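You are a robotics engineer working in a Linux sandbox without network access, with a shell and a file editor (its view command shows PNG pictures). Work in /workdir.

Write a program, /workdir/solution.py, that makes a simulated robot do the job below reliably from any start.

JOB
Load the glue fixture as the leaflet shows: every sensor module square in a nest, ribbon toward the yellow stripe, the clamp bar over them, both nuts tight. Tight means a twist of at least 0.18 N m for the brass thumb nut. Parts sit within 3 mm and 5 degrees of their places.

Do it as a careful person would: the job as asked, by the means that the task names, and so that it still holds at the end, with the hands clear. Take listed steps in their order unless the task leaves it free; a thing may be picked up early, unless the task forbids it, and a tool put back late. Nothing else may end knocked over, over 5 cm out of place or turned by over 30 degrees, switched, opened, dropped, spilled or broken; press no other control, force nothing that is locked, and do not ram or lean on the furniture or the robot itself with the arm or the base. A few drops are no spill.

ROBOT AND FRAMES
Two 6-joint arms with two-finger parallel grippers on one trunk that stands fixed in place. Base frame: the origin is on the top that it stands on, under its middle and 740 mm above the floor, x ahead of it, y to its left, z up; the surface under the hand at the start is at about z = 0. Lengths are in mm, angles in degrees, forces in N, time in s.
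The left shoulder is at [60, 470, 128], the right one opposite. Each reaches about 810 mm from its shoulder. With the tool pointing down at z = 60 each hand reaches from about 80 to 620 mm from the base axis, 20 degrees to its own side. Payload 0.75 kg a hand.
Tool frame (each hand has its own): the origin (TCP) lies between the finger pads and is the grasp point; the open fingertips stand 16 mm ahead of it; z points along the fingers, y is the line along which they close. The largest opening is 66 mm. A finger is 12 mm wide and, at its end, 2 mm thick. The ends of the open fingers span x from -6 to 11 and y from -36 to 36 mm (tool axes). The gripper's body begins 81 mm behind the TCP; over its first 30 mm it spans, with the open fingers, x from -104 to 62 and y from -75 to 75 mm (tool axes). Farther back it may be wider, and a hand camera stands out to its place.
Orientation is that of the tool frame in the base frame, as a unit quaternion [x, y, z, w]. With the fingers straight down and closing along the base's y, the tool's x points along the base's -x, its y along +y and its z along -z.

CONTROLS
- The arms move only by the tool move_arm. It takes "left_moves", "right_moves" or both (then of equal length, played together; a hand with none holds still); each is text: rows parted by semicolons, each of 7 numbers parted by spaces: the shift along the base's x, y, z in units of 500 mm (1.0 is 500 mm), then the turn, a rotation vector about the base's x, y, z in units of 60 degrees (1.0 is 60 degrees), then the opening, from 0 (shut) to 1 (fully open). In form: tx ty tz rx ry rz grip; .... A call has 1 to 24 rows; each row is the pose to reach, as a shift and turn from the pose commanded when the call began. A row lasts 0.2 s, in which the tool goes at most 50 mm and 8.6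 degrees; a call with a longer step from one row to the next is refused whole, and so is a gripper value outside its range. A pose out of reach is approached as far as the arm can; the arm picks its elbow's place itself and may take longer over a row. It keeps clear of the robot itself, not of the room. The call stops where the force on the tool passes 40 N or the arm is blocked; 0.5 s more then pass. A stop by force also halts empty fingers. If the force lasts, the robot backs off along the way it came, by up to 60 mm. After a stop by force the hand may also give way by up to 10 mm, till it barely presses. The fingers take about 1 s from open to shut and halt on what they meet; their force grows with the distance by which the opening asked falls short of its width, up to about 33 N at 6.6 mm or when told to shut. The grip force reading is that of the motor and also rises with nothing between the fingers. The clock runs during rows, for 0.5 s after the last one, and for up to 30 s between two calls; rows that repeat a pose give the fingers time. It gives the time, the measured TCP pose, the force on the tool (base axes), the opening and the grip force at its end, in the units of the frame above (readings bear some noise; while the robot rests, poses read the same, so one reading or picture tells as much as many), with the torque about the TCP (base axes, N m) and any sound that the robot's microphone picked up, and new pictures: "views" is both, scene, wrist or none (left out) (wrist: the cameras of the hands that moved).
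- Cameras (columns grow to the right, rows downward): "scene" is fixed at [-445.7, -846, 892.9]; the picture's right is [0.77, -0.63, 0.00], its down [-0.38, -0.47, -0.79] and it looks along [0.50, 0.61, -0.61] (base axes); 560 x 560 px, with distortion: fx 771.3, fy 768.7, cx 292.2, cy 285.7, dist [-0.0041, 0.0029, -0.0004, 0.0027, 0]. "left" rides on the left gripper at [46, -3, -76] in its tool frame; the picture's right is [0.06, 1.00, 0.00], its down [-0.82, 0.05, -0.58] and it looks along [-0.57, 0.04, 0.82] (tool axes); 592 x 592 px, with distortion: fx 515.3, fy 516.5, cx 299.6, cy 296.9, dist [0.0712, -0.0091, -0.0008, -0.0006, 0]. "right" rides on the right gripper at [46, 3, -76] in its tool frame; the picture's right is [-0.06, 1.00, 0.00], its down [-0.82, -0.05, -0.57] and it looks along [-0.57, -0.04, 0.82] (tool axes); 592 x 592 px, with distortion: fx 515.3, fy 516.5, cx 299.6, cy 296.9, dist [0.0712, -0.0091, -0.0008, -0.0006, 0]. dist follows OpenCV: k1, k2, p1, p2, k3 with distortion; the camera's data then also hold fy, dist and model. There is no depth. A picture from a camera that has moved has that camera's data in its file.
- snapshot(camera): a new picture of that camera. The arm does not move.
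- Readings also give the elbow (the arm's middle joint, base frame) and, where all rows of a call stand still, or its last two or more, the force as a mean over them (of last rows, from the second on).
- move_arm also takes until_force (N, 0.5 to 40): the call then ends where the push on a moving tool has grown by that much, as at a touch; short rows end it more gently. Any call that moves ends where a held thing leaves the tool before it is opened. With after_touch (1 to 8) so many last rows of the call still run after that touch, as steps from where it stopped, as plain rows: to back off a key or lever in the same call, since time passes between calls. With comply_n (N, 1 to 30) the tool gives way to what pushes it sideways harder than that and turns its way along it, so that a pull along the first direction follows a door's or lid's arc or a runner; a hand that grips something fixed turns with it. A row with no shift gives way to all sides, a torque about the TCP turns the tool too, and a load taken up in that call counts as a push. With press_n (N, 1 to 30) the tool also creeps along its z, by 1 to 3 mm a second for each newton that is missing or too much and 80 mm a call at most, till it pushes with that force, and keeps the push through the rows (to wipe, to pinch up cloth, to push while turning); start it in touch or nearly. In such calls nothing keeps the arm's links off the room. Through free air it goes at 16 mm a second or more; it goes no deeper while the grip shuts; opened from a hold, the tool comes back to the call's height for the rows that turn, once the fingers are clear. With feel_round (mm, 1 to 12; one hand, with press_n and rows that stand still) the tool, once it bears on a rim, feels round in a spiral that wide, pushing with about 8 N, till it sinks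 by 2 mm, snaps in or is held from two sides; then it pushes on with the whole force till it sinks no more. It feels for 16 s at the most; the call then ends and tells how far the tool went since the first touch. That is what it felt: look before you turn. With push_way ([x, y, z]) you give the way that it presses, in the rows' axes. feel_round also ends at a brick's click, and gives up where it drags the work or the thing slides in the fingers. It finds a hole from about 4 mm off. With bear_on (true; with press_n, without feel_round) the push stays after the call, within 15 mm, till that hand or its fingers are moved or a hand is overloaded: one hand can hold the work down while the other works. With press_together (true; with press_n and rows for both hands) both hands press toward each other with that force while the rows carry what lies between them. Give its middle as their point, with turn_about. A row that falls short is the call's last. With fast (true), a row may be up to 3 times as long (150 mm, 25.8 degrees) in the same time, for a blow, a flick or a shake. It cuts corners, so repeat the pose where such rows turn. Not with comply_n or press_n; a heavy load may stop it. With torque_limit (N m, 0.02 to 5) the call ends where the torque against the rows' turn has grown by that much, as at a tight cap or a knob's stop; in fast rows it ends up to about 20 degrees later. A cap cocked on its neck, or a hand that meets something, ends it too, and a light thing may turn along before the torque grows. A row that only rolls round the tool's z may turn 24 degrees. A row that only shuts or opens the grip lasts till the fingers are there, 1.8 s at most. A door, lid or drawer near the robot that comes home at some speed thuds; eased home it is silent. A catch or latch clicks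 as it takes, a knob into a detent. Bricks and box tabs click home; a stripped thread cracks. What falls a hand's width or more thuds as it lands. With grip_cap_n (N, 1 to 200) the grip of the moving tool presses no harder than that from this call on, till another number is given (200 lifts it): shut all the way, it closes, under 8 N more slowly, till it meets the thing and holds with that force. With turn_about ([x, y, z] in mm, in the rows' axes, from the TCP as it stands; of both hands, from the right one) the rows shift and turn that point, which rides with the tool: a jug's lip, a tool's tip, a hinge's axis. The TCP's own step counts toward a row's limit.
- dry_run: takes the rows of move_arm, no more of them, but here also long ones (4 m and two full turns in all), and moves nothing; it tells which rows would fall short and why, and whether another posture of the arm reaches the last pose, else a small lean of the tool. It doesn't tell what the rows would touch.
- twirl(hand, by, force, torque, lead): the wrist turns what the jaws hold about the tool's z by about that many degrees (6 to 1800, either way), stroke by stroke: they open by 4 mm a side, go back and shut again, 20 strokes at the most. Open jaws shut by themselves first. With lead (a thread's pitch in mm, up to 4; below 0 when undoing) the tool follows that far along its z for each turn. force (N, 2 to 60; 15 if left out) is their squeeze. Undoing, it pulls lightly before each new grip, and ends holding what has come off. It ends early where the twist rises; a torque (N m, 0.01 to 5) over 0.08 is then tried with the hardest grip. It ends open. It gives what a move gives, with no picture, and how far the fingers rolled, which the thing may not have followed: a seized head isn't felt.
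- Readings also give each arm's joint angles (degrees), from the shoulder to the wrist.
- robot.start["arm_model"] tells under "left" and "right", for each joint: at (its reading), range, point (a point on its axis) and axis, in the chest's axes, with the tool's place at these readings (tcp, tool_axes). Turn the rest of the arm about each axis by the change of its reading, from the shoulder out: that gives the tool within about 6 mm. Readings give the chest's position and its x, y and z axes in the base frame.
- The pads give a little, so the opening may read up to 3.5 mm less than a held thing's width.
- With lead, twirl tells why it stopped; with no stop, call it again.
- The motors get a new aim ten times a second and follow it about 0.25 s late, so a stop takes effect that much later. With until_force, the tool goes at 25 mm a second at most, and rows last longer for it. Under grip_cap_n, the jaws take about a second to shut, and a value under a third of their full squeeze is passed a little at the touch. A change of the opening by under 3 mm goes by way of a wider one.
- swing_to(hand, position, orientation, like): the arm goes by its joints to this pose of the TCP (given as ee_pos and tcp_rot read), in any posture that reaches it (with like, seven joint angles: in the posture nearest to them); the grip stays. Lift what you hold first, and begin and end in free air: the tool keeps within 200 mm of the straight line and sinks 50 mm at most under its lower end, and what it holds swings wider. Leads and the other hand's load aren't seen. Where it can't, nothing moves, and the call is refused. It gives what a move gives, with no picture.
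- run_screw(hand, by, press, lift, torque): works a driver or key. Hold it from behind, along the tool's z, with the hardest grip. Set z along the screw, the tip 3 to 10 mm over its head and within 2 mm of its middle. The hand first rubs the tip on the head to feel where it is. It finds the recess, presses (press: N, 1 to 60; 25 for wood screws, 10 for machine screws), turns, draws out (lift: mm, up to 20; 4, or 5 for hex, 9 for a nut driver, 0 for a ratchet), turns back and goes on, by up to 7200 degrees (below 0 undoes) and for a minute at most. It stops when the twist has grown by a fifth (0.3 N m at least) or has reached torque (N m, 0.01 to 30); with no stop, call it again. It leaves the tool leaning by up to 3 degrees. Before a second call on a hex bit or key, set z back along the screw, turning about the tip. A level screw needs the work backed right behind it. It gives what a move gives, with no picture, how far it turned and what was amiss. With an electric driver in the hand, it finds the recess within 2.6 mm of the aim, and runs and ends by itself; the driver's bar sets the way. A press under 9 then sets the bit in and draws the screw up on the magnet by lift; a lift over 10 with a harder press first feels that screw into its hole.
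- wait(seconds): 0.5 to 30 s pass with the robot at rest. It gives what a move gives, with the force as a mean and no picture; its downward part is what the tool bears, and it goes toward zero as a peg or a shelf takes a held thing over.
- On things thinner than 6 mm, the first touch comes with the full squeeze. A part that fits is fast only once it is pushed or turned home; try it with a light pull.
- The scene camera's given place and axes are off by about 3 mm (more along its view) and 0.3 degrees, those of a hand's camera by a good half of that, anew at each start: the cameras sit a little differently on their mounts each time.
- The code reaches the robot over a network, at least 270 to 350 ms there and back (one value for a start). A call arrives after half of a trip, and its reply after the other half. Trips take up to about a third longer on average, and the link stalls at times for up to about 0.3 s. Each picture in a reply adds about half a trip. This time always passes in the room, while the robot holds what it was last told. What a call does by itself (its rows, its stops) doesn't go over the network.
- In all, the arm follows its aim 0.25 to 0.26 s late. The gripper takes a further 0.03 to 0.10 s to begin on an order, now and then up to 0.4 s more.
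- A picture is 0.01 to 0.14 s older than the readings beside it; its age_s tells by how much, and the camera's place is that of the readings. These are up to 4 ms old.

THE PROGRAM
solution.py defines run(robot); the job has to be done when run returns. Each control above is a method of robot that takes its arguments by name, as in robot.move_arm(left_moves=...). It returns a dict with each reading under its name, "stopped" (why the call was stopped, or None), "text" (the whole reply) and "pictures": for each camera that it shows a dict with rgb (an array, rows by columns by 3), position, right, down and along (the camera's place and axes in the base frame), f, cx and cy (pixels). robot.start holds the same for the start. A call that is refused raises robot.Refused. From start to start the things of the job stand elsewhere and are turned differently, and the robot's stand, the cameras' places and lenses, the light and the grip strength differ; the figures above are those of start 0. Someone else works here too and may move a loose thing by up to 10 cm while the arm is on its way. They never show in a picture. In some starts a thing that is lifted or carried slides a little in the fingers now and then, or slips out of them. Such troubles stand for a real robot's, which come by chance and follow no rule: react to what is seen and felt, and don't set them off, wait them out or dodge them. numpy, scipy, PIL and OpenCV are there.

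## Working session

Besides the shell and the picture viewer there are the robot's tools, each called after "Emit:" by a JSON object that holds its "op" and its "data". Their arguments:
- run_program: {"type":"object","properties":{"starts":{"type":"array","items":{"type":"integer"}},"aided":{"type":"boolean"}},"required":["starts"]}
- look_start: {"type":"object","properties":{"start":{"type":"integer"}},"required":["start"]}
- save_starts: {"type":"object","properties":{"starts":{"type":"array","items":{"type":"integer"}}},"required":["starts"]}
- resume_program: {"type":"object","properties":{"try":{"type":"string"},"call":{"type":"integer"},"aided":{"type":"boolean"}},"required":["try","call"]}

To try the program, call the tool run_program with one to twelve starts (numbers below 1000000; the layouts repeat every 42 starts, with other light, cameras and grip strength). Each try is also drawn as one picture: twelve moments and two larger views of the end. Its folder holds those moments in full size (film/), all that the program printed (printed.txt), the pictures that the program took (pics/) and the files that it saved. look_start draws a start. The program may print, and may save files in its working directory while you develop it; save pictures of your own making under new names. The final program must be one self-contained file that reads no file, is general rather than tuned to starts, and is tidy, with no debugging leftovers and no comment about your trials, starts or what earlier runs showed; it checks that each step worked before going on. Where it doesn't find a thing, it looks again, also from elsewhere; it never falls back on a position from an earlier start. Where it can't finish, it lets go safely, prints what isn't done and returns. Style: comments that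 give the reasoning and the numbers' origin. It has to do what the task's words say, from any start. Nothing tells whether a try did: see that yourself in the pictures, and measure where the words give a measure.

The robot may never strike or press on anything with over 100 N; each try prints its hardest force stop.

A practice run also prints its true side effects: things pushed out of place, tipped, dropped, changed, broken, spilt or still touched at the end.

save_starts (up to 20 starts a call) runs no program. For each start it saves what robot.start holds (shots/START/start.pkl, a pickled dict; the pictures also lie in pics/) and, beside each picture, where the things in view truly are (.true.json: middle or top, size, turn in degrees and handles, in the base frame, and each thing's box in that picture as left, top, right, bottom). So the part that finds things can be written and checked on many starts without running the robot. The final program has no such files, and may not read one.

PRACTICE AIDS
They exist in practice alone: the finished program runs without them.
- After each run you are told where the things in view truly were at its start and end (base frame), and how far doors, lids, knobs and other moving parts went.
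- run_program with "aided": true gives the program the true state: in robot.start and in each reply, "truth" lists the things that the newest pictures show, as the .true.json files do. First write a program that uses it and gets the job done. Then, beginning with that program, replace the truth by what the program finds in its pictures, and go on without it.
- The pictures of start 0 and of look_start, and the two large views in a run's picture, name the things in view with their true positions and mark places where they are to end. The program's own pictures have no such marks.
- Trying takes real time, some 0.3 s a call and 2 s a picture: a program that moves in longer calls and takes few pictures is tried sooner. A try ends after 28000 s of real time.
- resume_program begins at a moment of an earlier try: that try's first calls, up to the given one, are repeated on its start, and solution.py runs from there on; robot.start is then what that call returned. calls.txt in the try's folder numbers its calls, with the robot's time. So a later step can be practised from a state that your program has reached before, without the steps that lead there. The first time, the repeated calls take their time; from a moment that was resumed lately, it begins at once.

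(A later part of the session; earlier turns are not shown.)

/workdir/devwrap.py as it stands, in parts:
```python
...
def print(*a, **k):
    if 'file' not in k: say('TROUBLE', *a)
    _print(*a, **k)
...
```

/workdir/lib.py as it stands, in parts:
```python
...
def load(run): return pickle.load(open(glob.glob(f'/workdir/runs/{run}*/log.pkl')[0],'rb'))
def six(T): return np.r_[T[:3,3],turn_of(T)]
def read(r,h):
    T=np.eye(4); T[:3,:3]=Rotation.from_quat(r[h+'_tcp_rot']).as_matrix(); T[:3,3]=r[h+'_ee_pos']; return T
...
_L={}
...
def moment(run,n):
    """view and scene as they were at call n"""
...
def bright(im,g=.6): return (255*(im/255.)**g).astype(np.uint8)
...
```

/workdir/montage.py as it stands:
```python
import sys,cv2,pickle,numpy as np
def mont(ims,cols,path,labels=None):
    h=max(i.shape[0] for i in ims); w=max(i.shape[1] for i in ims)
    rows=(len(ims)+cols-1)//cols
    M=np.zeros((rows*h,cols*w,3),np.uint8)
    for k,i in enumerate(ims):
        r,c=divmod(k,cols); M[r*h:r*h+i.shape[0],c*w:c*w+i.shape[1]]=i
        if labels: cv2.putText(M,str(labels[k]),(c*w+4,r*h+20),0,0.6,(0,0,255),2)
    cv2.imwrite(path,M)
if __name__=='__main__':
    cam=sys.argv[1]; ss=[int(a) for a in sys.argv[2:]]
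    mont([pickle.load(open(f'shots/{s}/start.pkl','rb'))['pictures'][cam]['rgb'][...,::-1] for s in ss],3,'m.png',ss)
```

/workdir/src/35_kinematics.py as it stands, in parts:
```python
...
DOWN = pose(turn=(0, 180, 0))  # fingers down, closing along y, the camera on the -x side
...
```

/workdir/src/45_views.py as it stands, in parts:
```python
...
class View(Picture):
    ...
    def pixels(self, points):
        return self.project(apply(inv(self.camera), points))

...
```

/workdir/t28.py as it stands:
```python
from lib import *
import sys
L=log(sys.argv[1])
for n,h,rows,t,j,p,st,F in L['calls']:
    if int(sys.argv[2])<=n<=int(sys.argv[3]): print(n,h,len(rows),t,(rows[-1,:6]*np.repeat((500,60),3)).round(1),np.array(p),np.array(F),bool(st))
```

View /workdir/m.png

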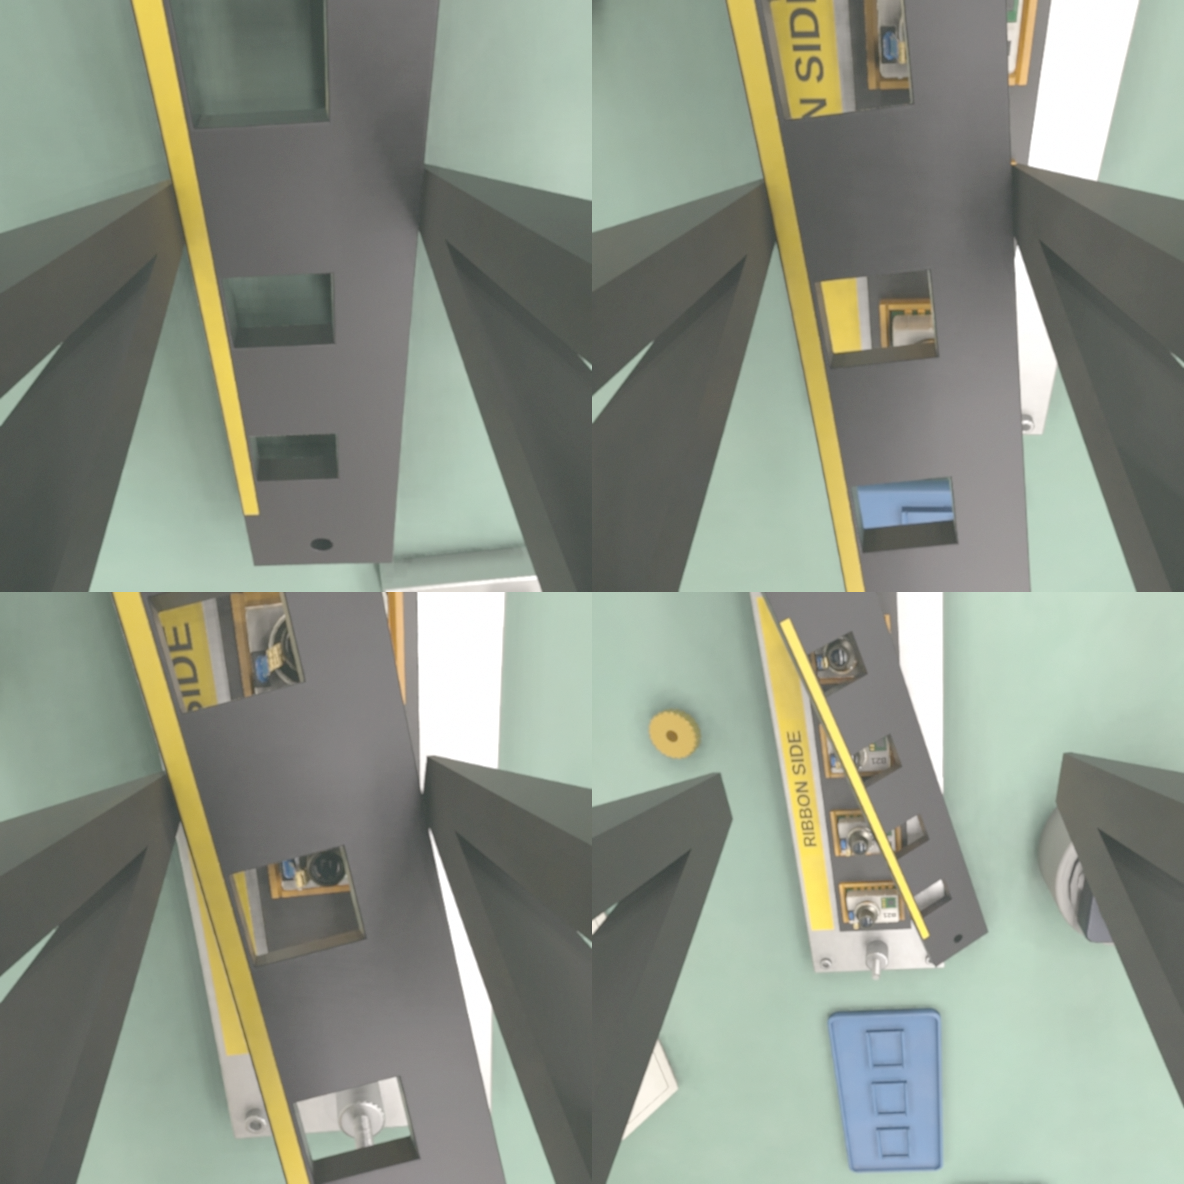

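```bash
cd /workdir && ls runs | tr '\n' ' '; cat > t32.py <<'E'
import glob,re,numpy as np
np.set_printoptions(precision=1,suppress=True,linewidth=160)
from collections import Counter
C=Counter()
for d in sorted(glob.glob('runs/0*')):
    r=int(d[5:8])
    if r<16 or r==33 or r==25: continue
    try: L=open(d+'/dev.txt').read().split('\n')
    except: continue
    for i,l in enumerate(L):
        if 'left the tool' in l and 'move_arm' in l:
            prev=[x for x in L[:i] if 'PICK' in x][-1:]
            print(d,'OUT',l[:60],prev and prev[0][:50])
        if 'INSERT' in l or 'SET DOWN' in l:
            ms=[]
            for x in L[i+1:i+8]:
                m=re.match(r'\[(\d+) .*?\]\s+(sensor module|clamp bar|thumb nut) ([\d.]+)/(\d+) moved \[(.*?)\]',x)
                if m: ms.append((int(m[1]),m[2],float(m[3]),np.array(m[5].split(),float)))
            if not ms: continue
            ms=[m for m in ms if m[0]==ms[0][0]]; m=ms[-1]; C[m[1]]+=1
            if np.abs(m[3][:3]).max()>1.2 or np.abs(m[3][3:5]).max()>2.5 or len(ms)>1: print(d,m)
print(C)
E
python t32.py
```

```text
002_start1 005_start0 006_start0 007_start1 007_start12 007_start28 007_start37 007_start5 007_start9 008_start0 008_start1 008_start5 009_start0 009_start12 009_start16 009_start18 009_start22 009_start24 009_start28 009_start3 009_start33 009_start36 009_start37 009_start8 010_start0 010_start13 010_start5 011_start0 012_start0 013_start0 014_start0 015_start0 015_start13 015_start5 016_start1 016_start22 016_start30 016_start9 017_start1 018_start30 019_start30 020_start0 021_start1 021_start22 021_start30 021_start36 021_start6 021_start9 022_start10 022_start11 022_start12 022_start14 022_start15 022_start16 022_start17 022_start2 022_start3 022_start4 022_start7 022_start8 023_start7 024_start7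 025_start0 025_start1 025_start17 025_start22 025_start3 025_start30 025_start7 025_start9 026_start7 027_start7 028_start7 029_start4 030_start4 031_start4 032_start4 033_start12 033_start18 033_start19 033_start20 033_start21 033_start23 033_start24 033_start8 034_start12 034_start18 034_start19 034_start20 034_start21 034_start23 034_start24 034_start7 runs/016_start1 (89, 'sensor module', 0.83, array([-0. ,  0.1, -1.8,  0.5,  0.5, -0.1]))
runs/016_start1 OUT [473 1081s] move_arm stopped: stopped in row 22 (left hand): [226 504s] PICK left thumb nut [355.5 -16.1  -6.  
runs/016_start1 OUT [617 1319s] move_arm stopped: stopped in row 2 (left hand):  [226 504s] PICK left thumb nut [355.5 -16.1  -6.  
runs/016_start1 OUT [789 1625s] move_arm stopped: stopped in row 1 (left hand):  [226 504s] PICK left thumb nut [355.5 -16.1  -6.  
runs/016_start1 OUT [889 1773s] move_arm stopped: stopped in row 2 (left hand):  [226 504s] PICK left thumb nut [355.5 -16.1  -6.  
runs/016_start1 OUT [1004 1957s] move_arm stopped: stopped in row 1 (left hand): [226 504s] PICK left thumb nut [355.5 -16.1  -6.  
runs/016_start1 OUT [1112 2118s] move_arm stopped: stopped in row 1 (left hand): [226 504s] PICK left thumb nut [355.5 -16.1  -6.  
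runs/016_start9 OUT [538 1126s] move_arm stopped: stopped in row 2 (right hand): [341 722s] PICK right thumb nut [  87.6 -183.6   -
runs/021_start1 (160, 'sensor module', 0.77, array([-0. ,  0.1, -3.8,  0.3,  1. ,  0.2]))
runs/021_start30 (225, 'clamp bar', 0.61, array([ 0.2,  1.6, -2.4, 10. , -2.2, -1.6]))
runs/021_start36 (118, 'sensor module', 0.88, array([-0.1, -0.3, -6. , -0.6, -0.6,  0.9]))
runs/021_start36 (169, 'sensor module', 0.85, array([ 1.2, -0.1, -5.7, -1.6, -1.4, -7.8]))
runs/021_start36 (214, 'clamp bar', 0.76, array([ 0. ,  0. ,  0.1,  0. , -0.2, -0. ]))
runs/021_start36 OUT [210 448s] move_arm stopped: stopped in row 8 (left hand): t [196 418s] PICK left clamp bar [  97.3  -77.     2
runs/021_start6 (122, 'sensor module', 0.69, array([-0.1, -0.2, -3.9, -0.6,  0.8, -0.1]))
runs/021_start6 (175, 'sensor module', 0.71, array([-0.1, -0.1, -2.9,  0. , -0. ,  0.1]))
runs/022_start10 (50, 'sensor module', 0.8, array([-0. ,  0. , -2.2,  0.8,  0.7, -0.1]))
runs/022_start10 (133, 'sensor module', 0.71, array([-0.1, -0. , -2.8, -0.6,  0.6, -0.3]))
runs/022_start10 (214, 'clamp bar', 0.73, array([-0.3, -0. ,  0.7, -0.1,  2.6, -0. ]))
runs/022_start10 OUT [210 500s] move_arm stopped: stopped in row 10 (right hand): [194 468s] PICK right clamp bar [ 313.6 -403.1    
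runs/022_start11 (224, 'clamp bar', 0.81, array([ 0.1, -0.1, -2.4,  0.1, -0.4, -0.1]))
runs/022_start11 OUT [296 730s] move_arm stopped: stopped in row 10 (right hand): [261 650s] PICK right thumb nut [ 251.9 -288.1   -
runs/022_start11 (369, 'thumb nut', 0.23, array([ 8.8, -0.9, -5.3, -1.5,  2.1,  0. ]))
runs/022_start11 (408, 'thumb nut', 1.27, array([-0.6, -0.1,  4. , -0.6,  1.6,  0. ]))
runs/022_start11 (489, 'thumb nut', 1.38, array([-0.6, -0.2,  3.9, -1.8,  0.8,  0. ]))
runs/022_start11 OUT [558 1252s] move_arm stopped: stopped in row 1 (left hand):  [544 1225s] PICK left thumb nut [168.9  37.4   0.1
runs/022_start14 (121, 'sensor module', 0.85, array([ 0. , -0.1, -2.1, -0. , -0.1, -0. ]))
runs/022_start14 (479, 'thumb nut', 1.41, array([-0.1, -0. , -1.7, -1. ,  0.5,  0. ]))
runs/022_start15 (140, 'sensor module', 0.81, array([-1. ,  0.2, -2.7,  0.4,  2.3,  0.3]))
runs/022_start15 (178, 'sensor module', 0.82, array([ 0. ,  0.1, -1.4,  0.4,  0.1,  0. ]))
runs/022_start15 (221, 'clamp bar', 0.8, array([-0. ,  0.2, -2.2, -0.1, -0.3, -0. ]))
runs/022_start16 OUT [288 710s] move_arm stopped: stopped in row 10 (right hand): [246 615s] PICK right thumb nut [ 294.  -269.3   -
runs/022_start17 (81, 'sensor module', 0.83, array([-0.4, -0.1, -2.4, -0.3,  1.4,  0. ]))
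runs/022_start17 (229, 'thumb nut', 1.0, array([ 0.4, -0.7, -1.1, -0.3, -0.1, -0. ]))
runs/022_start17 OUT [224 552s] move_arm stopped: stopped in row 1 (right hand):  [206 502s] PICK right thumb nut [411.1  -7.1  -4. 
runs/022_start17 OUT [299 734s] move_arm stopped: stopped in row 11 (left hand):  [254 634s] PICK left thumb nut [148.9   3.7   0.4 
runs/022_start3 OUT [340 728s] move_arm stopped: stopped in row 1 (left hand): t [282 599s] PICK left thumb nut [118.2 -92.5   1.3 
runs/022_start7 OUT [673 1479s] move_arm stopped: stopped in row 4 (left hand):  [269 649s] PICK left thumb nut [ 118.4    0.9   -0
runs/022_start7 OUT [798 1784s] move_arm stopped: stopped in row 2 (left hand):  [748 1658s] PICK left thumb nut [171.7 160.3   0.2
runs/026_start7 OUT [533 1218s] move_arm stopped: stopped in row 10 (left hand): []
runs/027_start7 OUT [421 1064s] move_arm stopped: stopped in row 8 (left hand):  []
runs/034_start18 (184, 'sensor module', 0.57, array([-0.2, -0.2, -2.3,  0.7,  1.5,  1.4]))
runs/034_start18 (218, 'sensor module', 0.41, array([-2.3, -2.5, -7.1, -8.4, -1.5,  5.7]))
runs/034_start20 (179, 'sensor module', 0.88, array([-0. , -0.1, -4.1, -0.4,  0.2,  0.3]))
runs/034_start20 (228, 'clamp bar', 0.88, array([ 0. ,  0. ,  0. ,  0. , -0.2,  0. ]))
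runs/034_start20 OUT [224 468s] move_arm stopped: stopped in row 6 (right hand):  [209 440s] PICK right clamp bar [ 356.7 -366.9    
runs/034_start21 (172, 'sensor module', 0.64, array([-0.1,  0.6, -5.5,  2.2,  0.2, -0.3]))
runs/034_start21 (231, 'clamp bar', 0.81, array([-0. ,  1.3, -0.3, 11.7,  1. , -0.4]))
runs/034_start24 (253, 'sensor module', 0.33, array([-0.8, -1.2,  2.7,  4.5,  5.8,  1.4]))
runs/034_start24 (336, 'clamp bar', 0.82, array([ 0.3,  1. , -0.9, 15.9, -1.4,  3.7]))
runs/034_start24 OUT [340 634s] move_arm stopped: stopped in row 17 (right hand): [317 581s] PICK right clamp bar [ 200.4 -347.1   -
Counter({'sensor module': 121, 'thumb nut': 65, 'clamp bar': 30})
```

```bash
cd /workdir && cat show.sh; ./show.sh 034_start18 118 130 | cut -c1-200; echo; ./show.sh 034_start18 180 222 'slow|nudge|settled|opening' | cut -c1-200; echo; ./show.sh 034_start7 105 115 | cut -c1-200
```

```text
#!/bin/bash
# show.sh RUN FROM TO [exclude-regex]: log lines between two call numbers
awk -v a=$2 -v b=$3 '{n=substr($1,2)+0} n>=a && n<=b' runs/$1/dev.txt | grep -v "${4:-XXXX}" | sed -E 's/ +/ /g; s/\[ /[/g; s/ \]/]/g; s/sensor module/mod/; s/thumb nut/nut/; s/clamp bar/bar/; s/; the commanded pose is now the measured one//' | cut -c1-${W:-150}
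[118 265s] PICK right mod [132.7 -121.6 -0.1 -1.2 -0.3 178.3] lean 0 width 20.3
[121 274s] mod 0.81/190 moved [0.4 0.1 -0.4 1.6 0.5 -0.2] at [-125.7 29.2 -0.5 -0.8 2.5 178.6] true [-126. 31. 0.5] yaw 178 tilt 0
[121 274s] mod 0.81/190 moved [0. 0. -0.1 0.1 0.1 0.] at [-125.7 29.2 -0.6 -0.9 2.7 178.7] true [-126. 31. 0.5] yaw 178 tilt 0
[123 277s] TROUBLE Trying anew: the mod is not where it was
[124 279s] SEARCH [array([132.3, -119.7, -0.6])]
[126 284s] fixture 0.96/522 [1.2 -0.3 0.3 -0. -0.9 0.4]
[126 284s] mod 0.71/86 moved [0.4 0.2 -0.3 0.8 0.6 -1.3] at [-187.2 99.8 -0.3 -1. 1.2 179.2] true [-188. 100. 0.5] yaw -180 tilt 0
[126 284s] mod 0.70/84 moved [-0.2 0.1 0. 0.7 0.7 0.1] at [-187. 99.7 -0.3 -2. 2.3 179.3] true [-188. 100. 0.5] yaw -180 tilt 0
[126 284s] PICK right mod [71.9 -48.7 -0.3 -2. 2.3 178.8] lean 12 width 20.3
[128 291s] fixture 0.94/230 [-1.5 -2.7 0.6 -0.4 -1.2 -0.8]
[128 291s] mod 0.84/213 moved [0.7 0.2 0. -0.1 -1.2 -0.3] at [-186. 100.6 -0.2 1.9 -0.2 179.1] true [-188. 100. 0.5] yaw -180 tilt 0
[128 291s] mod 0.83/212 moved [0. -0. -0. -0. -0.1 -0.] at [-186. 100.6 -0.3 2.1 -0.2 179.] true [-188. 100. 0.5] yaw -180 tilt 0
[130 294s] mod 0.88/281 moved [0.5 0.2 -0.5 0.3 -0.8 -0.1] at [-185.5 100.5 -0.7 1.3 0.4 179.] true [-188. 100. 0.5] yaw -180 tilt 0
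[130 294s] mod 0.88/282 moved [0. 0. -0. 0. -0. -0.] at [-185.5 100.5 -0.7 1.3 0.4 179.] true [-188. 100. 0.5] yaw -180 tilt 0

[181 387s] mod 0.83/310 moved [-0.1 -0.1 0.2 -0.6 0.5 -0.3] at [104.3 275.4 12.9 -0.8 0.3 31.6] true [107. 272. 11.5] yaw 32 tilt 0
[181 387s] INSERT [0. 75. 16. 0. 0. 0.] q [47.8 21. 100.3 2.8 46.4 -12.6]
[184 393s] mod 0.57/187 moved [-0.2 -0.2 -2.3 0.7 1.5 1.4] at [0.9 74.8 58.6 0.5 1.4 1.4] true [0. 74. 56.5] yaw 0 tilt 1
[184 393s] fixture 0.87/809 [1.2 0.5 0.6 0. -0.4 0.1]
[184 393s] off_slot [1.1 42.5] rel [0.1 -0.7 41.9 0.5 1.7 1.3] tips [0. -0.9 9.3]
[186 396s] mod 0.73/262 moved [0.4 0.1 -0.7 -1. -1.8 -1.2] at [0.7 74.8 30. -0.9 -1.9 -1.] true [0. 74. 29.5] yaw -1 tilt 3
[186 396s] fixture 0.83/845 [0. 0.5 -0.1 -0. -0.1 0.1]
[186 396s] off_slot [1.4 14.8] rel [0.8 -0.7 14.1 -0.9 -1.8 -1.1] tips [-0. -1.3 10.]
[187 399s] slow [0.5 0.2 2.5 -0.4 0.1 0.2]
[188 401s] slow [0.8 -1.9 3. -0.3 -0.2 -0.2]
[189 403s] slow [-0.3 1.5 -2. 0.3 -0.1 -0.1]
[190 407s] slow [-0.8 -0.4 -0.2 0.3 0.2 -0.1]
[190 407s] nudge from [-1. 1.2 -0.5 0.6 0.1 -0.2]
[195 416s] settled [-0.3 1.1 -2. 0.6 -0.1 0.]
[196 417s] mod 0.71/252 moved [-0. -0. -0.1 -0.1 0. 0.1] at [0.3 73.7 24.7 -0.7 0.1 0.] true [0. 73. 24.5] yaw 0 tilt 1
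[196 417s] fixture 0.82/879 [0.1 0.2 0.2 0. -0.1 -0.]
[196 417s] off_slot [1.4 8.7] rel [0.1 -1.4 8.5 -0.7 0.1 0.1] tips [0. -1.2 10.]
[197 419s] slow [-0.7 -1.3 0.7 -0.2 0.2 -0.3]
[197 419s] nudge from [-0.9 -0.2 0.4 0.4 0. -0.3]
[202 427s] settled [-1.6 2. -3. 1. 0.2 -0.2]
[203 428s] mod 0.68/245 moved [0. 0.1 0.1 0.2 -0.1 -0.] at [1.6 72.7 25.9 -0.8 -0.3 0.1] true [1. 72. 25.5] yaw 0 tilt 1
[203 428s] fixture 0.83/859 [0.1 0.1 -0.1 0. -0.1 0.]
[203 428s] off_slot [2.9 10.2] rel [1.5 -2.4 9.9 -0.8 -0.3 0.1] tips [0. -1.3 9.9]
[204 430s] slow [-0.2 1.3 -2.9 0.3 0.1 -0.]
[205 432s] slow [-3.7 -0.8 -0.5 0.1 0.3 0.1]
[206 435s] slow [-1.7 0.2 -3.9 0.3 0.2 -0.]
[207 436s] slow [-0.1 0.4 -3.9 0.3 0.1 -0.]
[208 438s] slow [-0.2 0.7 -3.6 0.4 0. -0.1]
[208 438s] nudge from [-5.7 0.5 -3.9 1. 0.7 -0.]
[213 452s] settled [2.8 0.6 -5.6 2.6 -5.4 -0.]
[214 453s] mod 0.28/59 moved [0.3 0.3 1.6 -6.7 -0.7 -3.9] at [-5.5 73.6 30.2 -9.4 4.6 -3.7] true [-11. 72. 20.5] yaw 3 tilt 12
[214 453s] mod 0.25/60 moved [0.3 9.2 8.6 16. 0.7 0.6] at [-4.9 82.8 36.7 13.5 6.1 -0.2] true [-11. 72. 20.5] yaw 3 tilt 12
[214 453s] fixture 0.76/488 [0.2 -0.2 0.2 -0.1 -0.1 0.1]
[214 453s] TROUBLE Trying anew: the mod does not show as it should
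[215 455s] PUT ASIDE
[215 455s] SET DOWN [170. -40. 0. 0. 0. 89.5]
[218 462s] mod 0.23/53 moved [-0.5 1.9 0.1 4.1 0.7 2.3] at [-92.5 108.5 58.9 2.5 4.3 92.1] true [-88. 102. 51.5] yaw 94 tilt 8
[218 462s] mod 0.41/93 moved [-2.3 -2.5 -7.1 -8.4 -1.5 5.7] at [-88.2 106.7 51.7 -5.6 -7.5 95.4] true [-88. 102. 51.5] yaw 94 tilt 8
[218 462s] fixture 0.81/151 [-2.1 1. -3.1 0.8 0.8 -0.1]
[220 465s] mod 0.24/54 moved [-0.7 0.5 -1.8 5.1 0.5 2.8] at [-88.1 109.1 13.1 3.4 4.2 93.2] true [-87. 104. 5.5] yaw 94 tilt 8
[220 465s] mod 0.27/74 moved [-2. 0.9 -1.3 -5.8 -2.6 6.1] at [-88.5 107.8 13.6 -2.7 -7. 96.4] true [-87. 104. 5.5] yaw 94 tilt 8
[220 465s] fixture 0.83/134 [-0.2 0.4 0.4 0.2 0.5 -0.]
[221 468s] slow [-3.2 0.8 -5. 0.2 0.2 0.2]
[222 470s] pushed [-3.3 2.2 -9.7 1.1 0.5 0.2]

[105 264s] opening 33 -> 32.9
[107 267s] fixture 0.88/673 [-0.1 -0. -0. -0. -0.1 -0.]
[107 267s] mod 0.82/246 moved [-0.3 -0.1 0.7 0.7 0.6 0.] at [-0.3 -25.1 16.7 0.7 0.6 0.] true [-1. -25. 16.5] yaw 0 tilt 0
[107 267s] SEATED True mod
[108 269s] PICK left mod [103.6 150.3 -2.6 0.3 -1.1 -99.] lean 0 width 20.3
[110 275s] TROUBLE Trying anew: the mod is not where it was
[110 275s] SEARCH [array([103.6, 150.3, -2.6])]
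[112 278s] fixture 0.95/314 [-2.9 1.9 0.6 0.8 -0.2 -0.1]
[112 278s] mod 0.72/86 moved [-0.2 -0. 1.4 1.3 -0.5 0.9] at [-207.8 129.6 1.4 0.5 -1.5 -99.5] true [-208. 130. 0.5] yaw -99 tilt 0
[112 278s] mod 0.71/87 moved [0.1 0.3 0.7 1. -0.7 0.3] at [-207.5 129.5 2.2 0.6 -2.9 -99.2] true [-208. 130. 0.5] yaw -99 tilt 0
[112 278s] PICK left mod [48.9 178.8 2.2 0.6 -2.9 -98.8] lean 0 width 20.3
[114 283s] mod 0.79/192 moved [0. -0.3 -0.5 0.2 0.5 0.3] at [-206.8 129.5 1.6 0.7 0.2 -98.9] true [-208. 130. 0.5] yaw -99 tilt 0
[114 283s] mod 0.79/192 moved [0. 0. -0. 0.1 0. 0.] at [-206.7 129.5 1.6 0.7 0.2 -98.9] true [-208. 130. 0.5] yaw -99 tilt 0
```

```bash
cd /workdir && ./show.sh 034_start24 60 90 'slow|nudge|settled|opening' | cut -c1-200; echo; ./show.sh 034_start24 195 268 'slow|nudge|settled|opening' | cut -c1-200; echo; ./show.sh 034_start20 580 690 'slow|nudge|settled|opening|roll' | cut -c1-200
```

```text
[60 176s] pushed [-0.3 -0.6 -2.4 -0.1 0. -0.2]
[61 177s] mod 0.79/266 moved [-0.1 0. 0.4 0.1 0.7 -0.] at [0.6 -74.3 16.7 0.6 0.6 -0.1] true [0. -74. 16.5] yaw 0 tilt 0
[61 177s] fixture 0.83/426 [-0.1 -0.1 0. 0.2 -0.1 0.]
[61 177s] off_slot [1.1 1.1] rel [0.7 0.8 0.8 0.6 0.6 -0.1] tips [0.3 -0.1 5.5]
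[63 180s] opening 33 -> 32.9
[65 183s] fixture 0.89/585 [-0.4 -0.1 -0.3 0. 0.1 0.]
[65 183s] mod 0.89/239 moved [0.7 0.8 0.7 0.4 0.5 -0.3] at [0.7 -74.2 16.7 0.4 0.5 -0.3] true [1. -74. 16.5] yaw 0 tilt 0
[65 183s] SEATED True mod
[66 184s] PICK left mod [262. 102.4 1.3 -0.6 0.7 94.1] lean 0 width 20.3
[69 195s] fixture 0.64/308 [-1.2 5.9 4.3 1.7 1.7 -1.1]
[69 195s] mod 0.87/229 moved [-1.3 0. -5.8 0.9 0.9 0.6] at [93. 151.3 -4.4 -0. 1.4 95.5] true [97. 152. 0.5] yaw 95 tilt 0
[69 195s] mod 0.87/229 moved [-0. 0. -0. 0.1 0. 0.] at [93. 151.3 -4.5 0. 1.6 95.5] true [97. 152. 0.5] yaw 95 tilt 0
[71 198s] fixture 1.00/55 [-4.8 -0.9 -7. 1.1 0.5 0.]
[71 198s] mod 0.96/280 moved [-0.3 0.7 0.2 0.7 0.9 -0.] at [92.3 151.9 -4.2 -0.2 1.2 95.5] true [97. 152. 0.5] yaw 95 tilt 0
[71 198s] mod 0.96/280 moved [-0. 0. 0. 0.1 0. -0.] at [92.3 151.9 -4.2 -0.2 1.3 95.5] true [97. 152. 0.5] yaw 95 tilt 0
[72 200s] slow [-0.1 -1.1 0.7 0. -0.1 -0.1]
[73 202s] slow [-0.1 0.8 -0.2 0.1 0. -0.1]
[74 204s] slow [-0.1 0. -0.6 -0. -0. -0.]
[74 204s] nudge from [-0.2 0.8 -0.9 0.1 0. -0.1]
[79 214s] settled [-0.2 -0.2 -0.8 -0.1 0. 0.1]
[80 215s] opening 0 -> 21.1
[82 218s] mod 0.86/329 moved [0.9 0.3 0.6 0.7 1.1 0.1] at [91. 154.1 7. 0.1 1.3 95.8] true [96. 154. 11.5] yaw 95 tilt 0
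[82 218s] INSERT [0. -25. 16. 0. 0. 0.] q [61.7 21.4 100.1 0. 59.1 -23.6]
[85 225s] mod 0.66/241 moved [0. -0.1 0.1 -0.6 -0.1 -0.3] at [1.2 -26.2 60.8 -0.8 -0.2 -0.3] true [2. -22. 63.5] yaw -1 tilt 1
[85 225s] fixture 0.47/296 [-1.7 -1.1 -4.6 -1.5 0.1 0.9]
[85 225s] TROUBLE Trying anew: the fixture does not show as it should
[86 227s] PUT ASIDE
[86 227s] SET DOWN [250. 0. 0. 0. 0. 89.2]
[88 232s] mod 0.78/297 moved [-0.2 0.1 -0.1 0.4 0.4 0.2] at [82.7 47.5 58.9 0.2 1.1 90.1] true [85. 49. 63.5] yaw 89 tilt 1
[88 232s] fixture 0.88/227 [-0.6 -3.6 -3.9 -0.3 -1.3 0.4]
[90 235s] mod 0.83/317 moved [0. 0.1 0.1 0.3 -0. 0.1] at [84.5 50.4 14.8 0.2 0.3 90.4] true [86. 49. 15.5] yaw 90 tilt 1
[90 235s] fixture 0.93/76 [0.4 0.1 -0.3 1.4 -2.8 -0.7]

[200 434s] PICK left mod [133.2 361.6 0.5 -0.1 -0.1 -35.1] lean 24 width 20.3
[202 440s] mod 0.92/180 moved [-0.5 0.4 -3.3 0.4 0.3 -0.5] at [-40.1 410.9 -2.8 0.4 0.2 -34.8] true [-33. 408. 0.5] yaw -34 tilt 0
[202 440s] mod 0.91/178 moved [-0. 0.1 -0.1 0.3 0.2 0.] at [-40.1 411. -2.9 0.8 0.2 -34.8] true [-33. 408. 0.5] yaw -34 tilt 0
[203 440s] TROUBLE Trying anew: there is no room to grip the mod that way
[206 440s] FETCH mod [131.1 365.3 -2.9 0. 0. -35.6]
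[240 460s] mod 0.85/212 moved [0.7 0.2 -0.6 1.6 0.5 0.] at [-38.5 410.8 -3.5 1.7 -0. -34.8] true [-33. 408. 0.5] yaw -34 tilt 0
[240 460s] mod 0.84/210 moved [-0. 0. -0.1 0.2 0. 0.] at [-38.4 410.8 -3.6 1.9 -0. -34.8] true [-33. 408. 0.5] yaw -34 tilt 0
[243 464s] mod 0.85/268 moved [0.2 -0. 0.5 1.3 0.1 -0.1] at [-39.3 410.6 -3.1 1.3 -0.3 -34.8] true [-33. 408. 0.5] yaw -34 tilt 0
[243 464s] mod 0.85/267 moved [0. 0. -0. 0.1 0. 0.] at [-39.3 410.7 -3.1 1.3 -0.3 -34.8] true [-33. 408. 0.5] yaw -34 tilt 0
[244 466s] slow [0.1 0.4 0.4 -0.2 0.3 -0.1]
[245 468s] slow [0.4 -0.8 0.6 0.1 -0.1 0.2]
[246 470s] slow [-0.4 -0.8 -0.4 -0.1 -0.1 -0.1]
[246 470s] nudge from [0. -1.6 -0.7 0.1 -0.2 0.1]
[249 475s] settled [-0.2 0.4 0. 0.7 -0.4 0.2]
[250 477s] opening 0 -> 21.4
[250 477s] PUT ASIDE
[250 477s] SET DOWN [290. 360. 0. 0. 0. -0.8]
[253 483s] mod 0.25/76 moved [-0.7 0. -1.5 2.2 4.7 2.1] at [116.7 408.5 58.8 2.2 4.7 2.2] true [129. 405. 64.5] yaw -28 tilt 0
[253 483s] mod 0.33/114 moved [-0.8 -1.2 2.7 4.5 5.8 1.4] at [116.6 407.3 63. 4.6 5.8 1.6] true [129. 405. 64.5] yaw -28 tilt 0
[255 486s] mod 0.27/84 moved [-0.5 0.5 -1.3 3.1 4.2 0.8] at [118.7 408.7 12.9 3.1 4.4 0.8] true [131. 405. 17.5] yaw -28 tilt 0
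[255 486s] mod 0.34/115 moved [-0.9 -1.2 2.8 4.6 6.3 1.7] at [118.3 407. 17. 4.7 6.5 1.6] true [131. 405. 17.5] yaw -28 tilt 0
[256 489s] slow [-0.5 -0.1 0.1 0.1 -0.1 -0.]
[257 491s] pushed [-0.3 0.4 0.2 -0. 0.3 -0.1]
[258 492s] pushed [0. 0.5 -0.9 -0.1 0.1 -0.1]
[259 494s] pushed [-0.2 0.5 -2.5 -0.1 0.2 -0.1]
[260 496s] pushed [-0.5 0.6 -5.2 -0. 0.3 -0.1]
[262 499s] opening 33 -> 32.8
[264 502s] mod 0.93/258 moved [0. 0.7 1.1 1.9 0.5 1.3] at [121.9 406.9 -2.7 1.9 -0. -28.6] true [132. 404. 0.5] yaw -28 tilt 0
[264 502s] mod 0.93/259 moved [-0. 0.1 0. 0.2 -0. 0.] at [121.9 406.9 -2.7 2.2 -0.1 -28.6] true [132. 404. 0.5] yaw -28 tilt 0
[264 502s] TROUBLE Trying anew: the mod lies otherwise than it seemed
[265 504s] PICK left mod [293. 359. -2.7 0. 0. -29.4] lean 0 width 20.3
[267 507s] mod 0.92/198 moved [0.1 0.6 -1.3 1.5 0.5 0.1] at [122.4 407.4 -3.9 1.6 0.1 -28.5] true [132. 404. 0.5] yaw -28 tilt 0
[267 507s] mod 0.90/197 moved [0. 0. -0.1 0.2 0. 0.] at [122.4 407.4 -4. 1.9 0. -28.4] true [132. 404. 0.5] yaw -28 tilt 0

[610 1085s] PICK right nut [54.8 -311. -1.5 -0.4 0.3 -0.] lean 0 width 25.5
[613 1106s] fixture 0.94/90 [-2.4 -1.2 4.1 0.3 -0.3 0.8]
[613 1106s] nut 0.59/46 moved [3.2 2.5 -5.2 0.1 0. -0.] at [-149.1 -260.1 -6.8 -0.3 0.3 0.5] true [-153. -264. 0.5] yaw 164 tilt 0
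[613 1106s] nut 0.65/51 moved [0.7 1. -2.9 -0.2 0. 0.] at [-148.4 -259.1 -9.7 -0.5 0.3 0.5] true [-153. -264. 0.5] yaw 164 tilt 0
[614 1106s] TROUBLE Trying anew: there is no room to grip the nut that way
[645 1106s] PICK right nut [58.8 -307.5 -9.7 0. 0. -0.] lean 0 width 25.5
[647 1124s] nut 0.67/52 moved [-4.1 -1.8 5.2 -0.1 0.1 0.] at [-152.5 -260.9 -4.4 -0.1 0.1 0.5] true [-153. -264. 0.5] yaw 164 tilt 0
[647 1124s] nut 0.87/68 moved [0.9 -1.5 3.4 0.1 -0.3 -0.] at [-151.6 -262.4 -1.1 0. -0.2 0.5] true [-153. -264. 0.5] yaw 164 tilt 0
[648 1124s] TROUBLE Trying anew: there is no room to grip the nut that way
[680 1126s] PICK right nut [55.6 -310.8 -1.1 0. 0. -0.] lean 0 width 25.5
[683 1146s] nut 0.87/68 moved [0.2 -0.6 0.6 0.2 0.1 0.] at [-151.4 -263.1 -0.5 0.2 0.1 0.5] true [-153. -264. 0.5] yaw 164 tilt 0
[683 1146s] nut 0.86/67 moved [0. 0.1 0.1 0.1 0.1 0.] at [-151.4 -263. -0.3 0.3 0.2 0.5] true [-153. -264. 0.5] yaw 164 tilt 0
[686 1150s] nut 0.97/126 moved [-0.3 0.7 0.9 0.9 -0.6 0.] at [-151.7 -262.3 0.6 0.9 -0.6 0.5] true [-153. -264. 0.5] yaw 164 tilt 0
[686 1150s] nut 0.97/126 moved [-0. 0. -0. 0.2 0.1 -0.] at [-151.8 -262.3 0.6 1.1 -0.5 0.5] true [-153. -264. 0.5] yaw 164 tilt 0
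[687 1152s] slow [0.3 0.9 0.6 0.5 -0.1 -0.1]
[688 1154s] slow [-0. -0.9 -1. -0.3 0.3 -0.4]
[689 1156s] slow [-0. 0.1 0.6 0.1 0. 0.]
[689 1156s] nudge from [-0. -0.8 0.3 -0.2 0.4 -0.4]
```

```bash
cd /workdir && python t28.py 034_start18 184 216; cat > t31.py <<'E'
from lib import *
ims=[]
for n in (186,196,203,214):
    V,S=moment('034_start18',n); ims.append(bright(V.rgb[...,::-1].copy())); print(n, six(V.arm.tool), V.arm.joints)
cv2.imwrite('m.png',np.vstack([np.hstack(ims[:2]),np.hstack(ims[2:])]))
print(six(S.fixture.T), [(t.kind.name,six(t.T)) for t in S.things])
E
python t31.py
```

```text
184 left 1 393.0 [0. 0. 0. 0. 0. 0.] [262.3 -75.7  80.1] [-4.6 12.2 -2. ] False
185 left 4 394.9 [ -0.8   2.4 -29.9   0.   -1.7  -1.4] [261.8 -75.8  54. ] [ 1.  -3.4  3. ] False
186 left 1 396.0 [0. 0. 0. 0. 0. 0.] [261.7 -75.5  52.9] [ 1.5 -3.1  2.4] False
187 left 9 399.0 [ 3.  -0.4 -3.   0.6  1.9  1.6] [261.3 -75.2  47. ] [-4.6 12.8 -1.7] False
188 left 5 400.8 [-0.9  2.2 -5.1  0.5  0.2  0. ] [260.5 -73.3  42.8] [-2.5  5.5 -0.9] False
189 left 9 403.4 [ 2.7 -5.6 27.8 -2.8 -0.8  0.1] [262.  -76.6  51.5] [ 2.8 -5.9 -2.4] False
190 left 15 407.2 [ -1.5   3.7 -26.9   2.    0.8  -0.1] [262.7 -76.3  45.9] [ 1.8 -2.9  2.5] False
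191 left 3 408.6 [ 0.5 -2.2 10.5 -1.  -0.5 -0. ] [262.3 -75.3  46.7] [-2.9  8.  -2.6] False
192 left 4 410.3 [-1.   0.4 -0.1  0.1  0.2 -0.2] [262.3 -75.4  47. ] [ 1.5 -4.  -0.6] False
193 left 4 411.9 [-0.6  0.4 -0.1  0.1  0.1 -0.1] [262.4 -75.6  47.1] [ 3.2 -8.3  0.5] False
194 left 4 413.5 [-0.6  0.6 -0.1  0.2  0.2 -0.1] [260.4 -75.2  47.1] [ 1.5 -3.2 -0.2] False
195 left 6 415.6 [ 2.2 -0.1  0.1 -0.1 -0.5  0.5] [262.  -76.2  47.4] [ 2.3 -6.7  1. ] False
196 left 1 416.6 [ 0.  0.  0. -0. -0.  0.] [262.  -76.1  47.4] [ 2.9 -6.3  0.4] False
197 left 4 418.6 [-0.6  1.5 -3.9  0.3  0.1 -0. ] [262.7 -74.8  45.3] [ 3.5 -8.5  2.2] False
198 left 3 420.0 [ 1.  -1.1  3.9 -0.4 -0.2  0.1] [261.9 -73.5  45.2] [-3.1  5.7 -1.6] False
199 left 6 422.0 [-0.2 -1.8  0.4 -0.5 -0.  -0.4] [262.7 -74.8  46.1] [ 0.5  0.7 -1.2] False
200 left 5 423.8 [-1.1  0.5 -0.1  0.2  0.2 -0.3] [261.6 -75.5  46.4] [-0.2  0.2 -0.8] False
201 left 5 425.6 [ 0.9  0.9 -0.2  0.2 -0.2  0.4] [262.2 -74.1  46.5] [-3.5  6.3 -2.6] False
202 left 5 427.4 [-0.7 -1.6  0.3 -0.5  0.2 -0.2] [263.4 -77.   48.6] [ 2.1 -4.3  0.2] False
203 left 1 428.5 [ 0.  0.  0.  0.  0. -0.] [263.3 -77.   48.6] [ 2.1 -3.7  0.7] False
204 left 4 430.4 [-0.  -0.  -2.9  0.   0.  -0. ] [263.5 -78.3  48.6] [ 2.9 -6.9  1.4] False
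205 left 4 432.0 [-0.1  1.5  4.8  0.7  0.  -0.1] [265.6 -74.1  50. ] [-0.9  5.6 -1.1] False
206 left 9 434.6 [ -1.1   2.8 -14.2   1.    0.4  -0. ] [267.3 -74.3  49.7] [ 2.5 -4.5  8.4] False
207 left 4 436.3 [-0.  -0.  -3.9 -0.   0.  -0. ] [267.4 -74.7  49.7] [ 1.9 -2.3 11.6] False
208 left 4 437.9 [-0.  -0.  -3.9 -0.   0.  -0. ] [267.6 -75.4  49.4] [ 1.6 -2.9 14.8] False
209 left 3 439.4 [ 2.1 -1.5 10.6 -1.  -0.4  0.1] [267.6 -75.7  49.5] [ 1.2 -0.2  7. ] False
210 left 12 442.6 [-6.   1.1 -0.5  0.3  1.7 -0.2] [267.9 -75.1  49.6] [ 3.3 -5.5  5.8] False
211 left 11 445.6 [-5.6  0.6 -0.2  0.2  1.6 -0.2] [268.6 -72.2  49.6] [  7.6 -10.8   6.9] False
212 left 12 448.8 [-6.1 -2.1  0.5 -0.6  1.7 -0.4] [269.  -70.6  50.4] [4.1 0.8 4.7] False
213 left 13 452.3 [-5.8 -3.9  1.2 -1.2  1.5 -0.7] [258.7 -75.3  50.4] [1.3 5.5 3.7] False
214 left 1 453.3 [ 0.  0.  0. -0.  0. -0.] [258.  -75.3  50.6] [0.9 6.5 4.3] False
215 left 1 454.7 [ 0.  0.  0. -0.  0. -0.] [257.2 -75.6  50.8] [2.  5.1 5. ] False
216 left 5 456.9 [ 0.6  0.8 37.6 -0.6 -0.5  0.3] [239.8 -76.8  64.1] [-0.8  0.  -4.7] False
186 [257.85 -76.65  56.04 121.27 118.19 -10.77] [ 69.24  41.88  59.74   2.75  66.03 -23.08]
196 [258.41 -78.03  50.84 121.06 120.42 -12.44] [ 68.7   43.3   58.06   4.42  67.29 -22.9 ]
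203 [259.57 -79.01  51.87 120.68 120.22 -12.43] [ 68.68  43.26  57.97   4.26  67.03 -22.79]
214 [254.56 -77.59  54.54 121.7  122.05 -20.64] [ 66.96  42.9   58.56  11.    67.73 -26.1 ]
[ 257.58 -150.44    0.      0.      0.     -0.47] [("robot's stand", array([0., 0., 0., 0., 0., 0.])), ('fixture', array([ 257.58, -150.44,    0.  ,    0.  ,    0.  ,   -0.47])), ('leaflet', array([ 454., -250.,    0.,    0.,    0.,    0.])), ('tray', array([261., 132.,   0.,   0.,   0., 177.])), ('clamp bar', array([ 349.64, -558.75,    0.8 ,    0.42,   -2.59,    1.73])), ('thumb nut', array([329.29, -62.35,  -1.76,  -0.21,  -0.09,   0.  ])), ('thumb nut', array([ 274.78, -327.93,   -0.25,   -0.76,    0.19,   -0.  ])), ('sensor module', array([ 256.96, -225.43,   16.  ,    0.  ,    0.  ,   -0.47])), ('sensor module', array([ 257.78, -125.44,   16.  ,    0.  ,    0.  ,   -0.47])), ('sensor module', array([ 257.37, -175.44,   16.  ,    0.  ,    0.  ,   -0.47]))]
```

View /workdir/m.png

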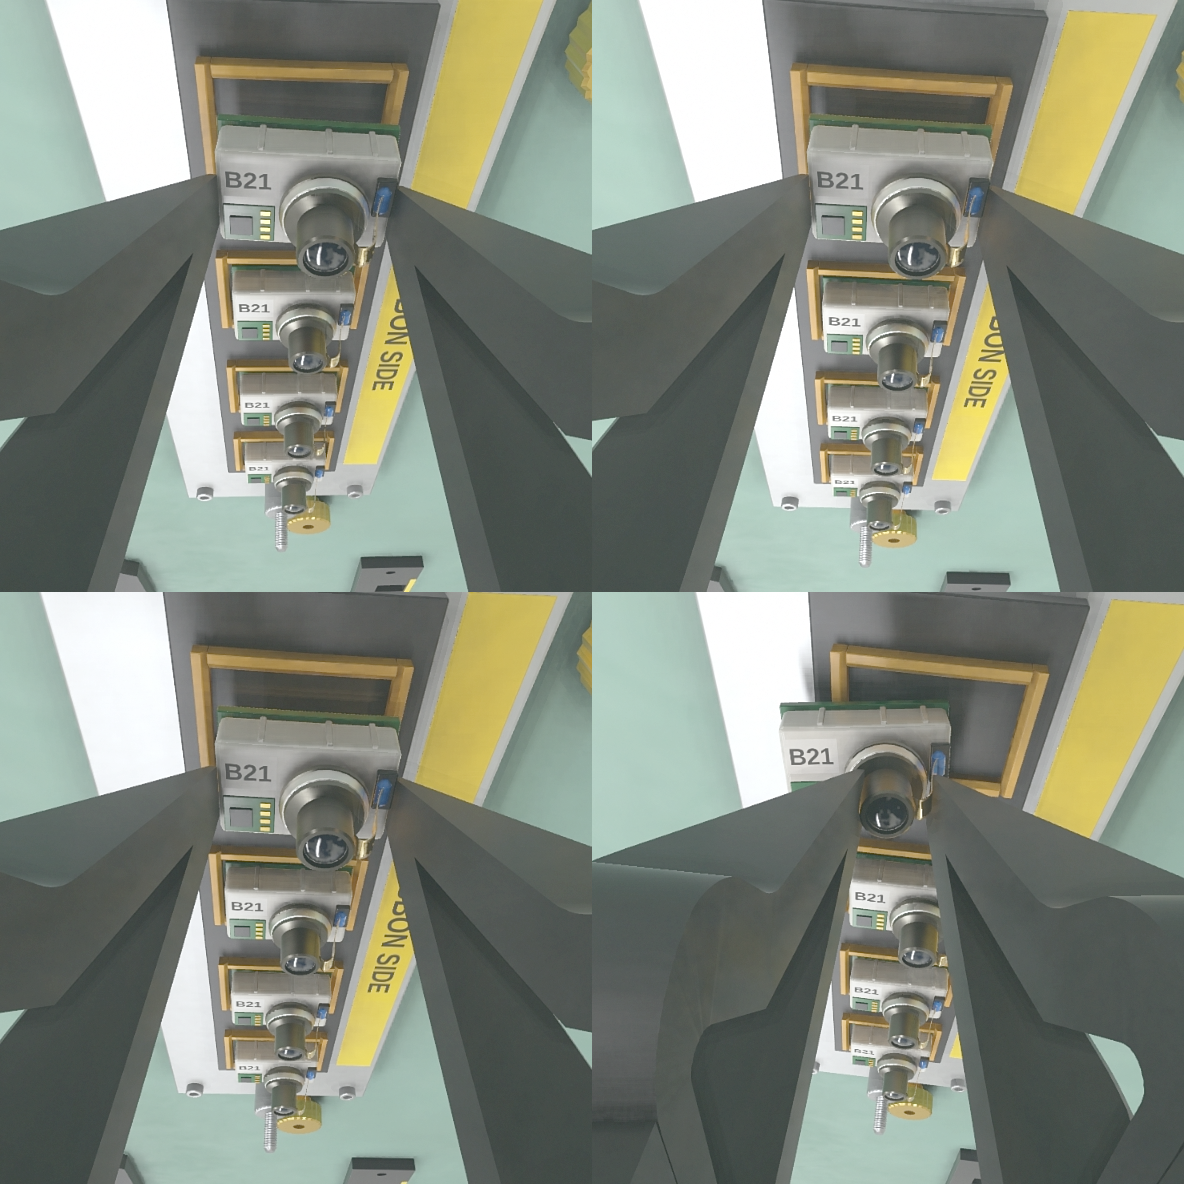

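```bash
cd /workdir && cat montage.py; cat > t33.py <<'E'
from lib import *
ims={}
for d in sorted(glob.glob('runs/033_*')):
    run=d[5:]; D=pickle.load(open(d+'/drops.pkl','rb'))
    for x in D:
        t=x['t']
        if not t or (t['tilt']<6 and t['centre'][2]<(12 if 'nut' in x['kind'] else 18 if 'mod' in x['kind'] else 7)): continue
        V,S=moment(run,x['n']); c=np.array(t['centre'],float)
        px=V.pixels(c); r=150 if 'bar' in x['kind'] else 45
        im=cv2.resize(cv2.getRectSubPix(bright(V.rgb[...,::-1].copy(),.8),(2*r,2*r),tuple(map(float,px))),(190,190),interpolation=cv2.INTER_CUBIC)
        cv2.putText(im,'%s %d t%d z%d'%(run[9:],x['n'],t['tilt'],c[2]),(2,12),0,.42,(0,0,255))
        ims.setdefault(x['kind'],[]).append(im)
    _L.clear() if '_L' in globals() else None
A=sum(ims.values(),[]); print({k:len(v) for k,v in ims.items()})
while len(A)%7: A.append(np.zeros_like(A[0]))
cv2.imwrite('m.png',np.vstack([np.hstack(A[i:i+7]) for i in range(0,len(A),7)]))
E
python t33.py
```

```text
import sys,cv2,pickle,numpy as np
def mont(ims,cols,path,labels=None):
    h=max(i.shape[0] for i in ims); w=max(i.shape[1] for i in ims)
    rows=(len(ims)+cols-1)//cols
    M=np.zeros((rows*h,cols*w,3),np.uint8)
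    for k,i in enumerate(ims):
        r,c=divmod(k,cols); M[r*h:r*h+i.shape[0],c*w:c*w+i.shape[1]]=i
        if labels: cv2.putText(M,str(labels[k]),(c*w+4,r*h+20),0,0.6,(0,0,255),2)
    cv2.imwrite(path,M)
if __name__=='__main__':
    cam=sys.argv[1]; ss=[int(a) for a in sys.argv[2:]]
    mont([pickle.load(open(f'shots/{s}/start.pkl','rb'))['pictures'][cam]['rgb'][...,::-1] for s in ss],3,'m.png',ss)
{'sensor module': 18, 'thumb nut': 14, 'clamp bar': 7}
```

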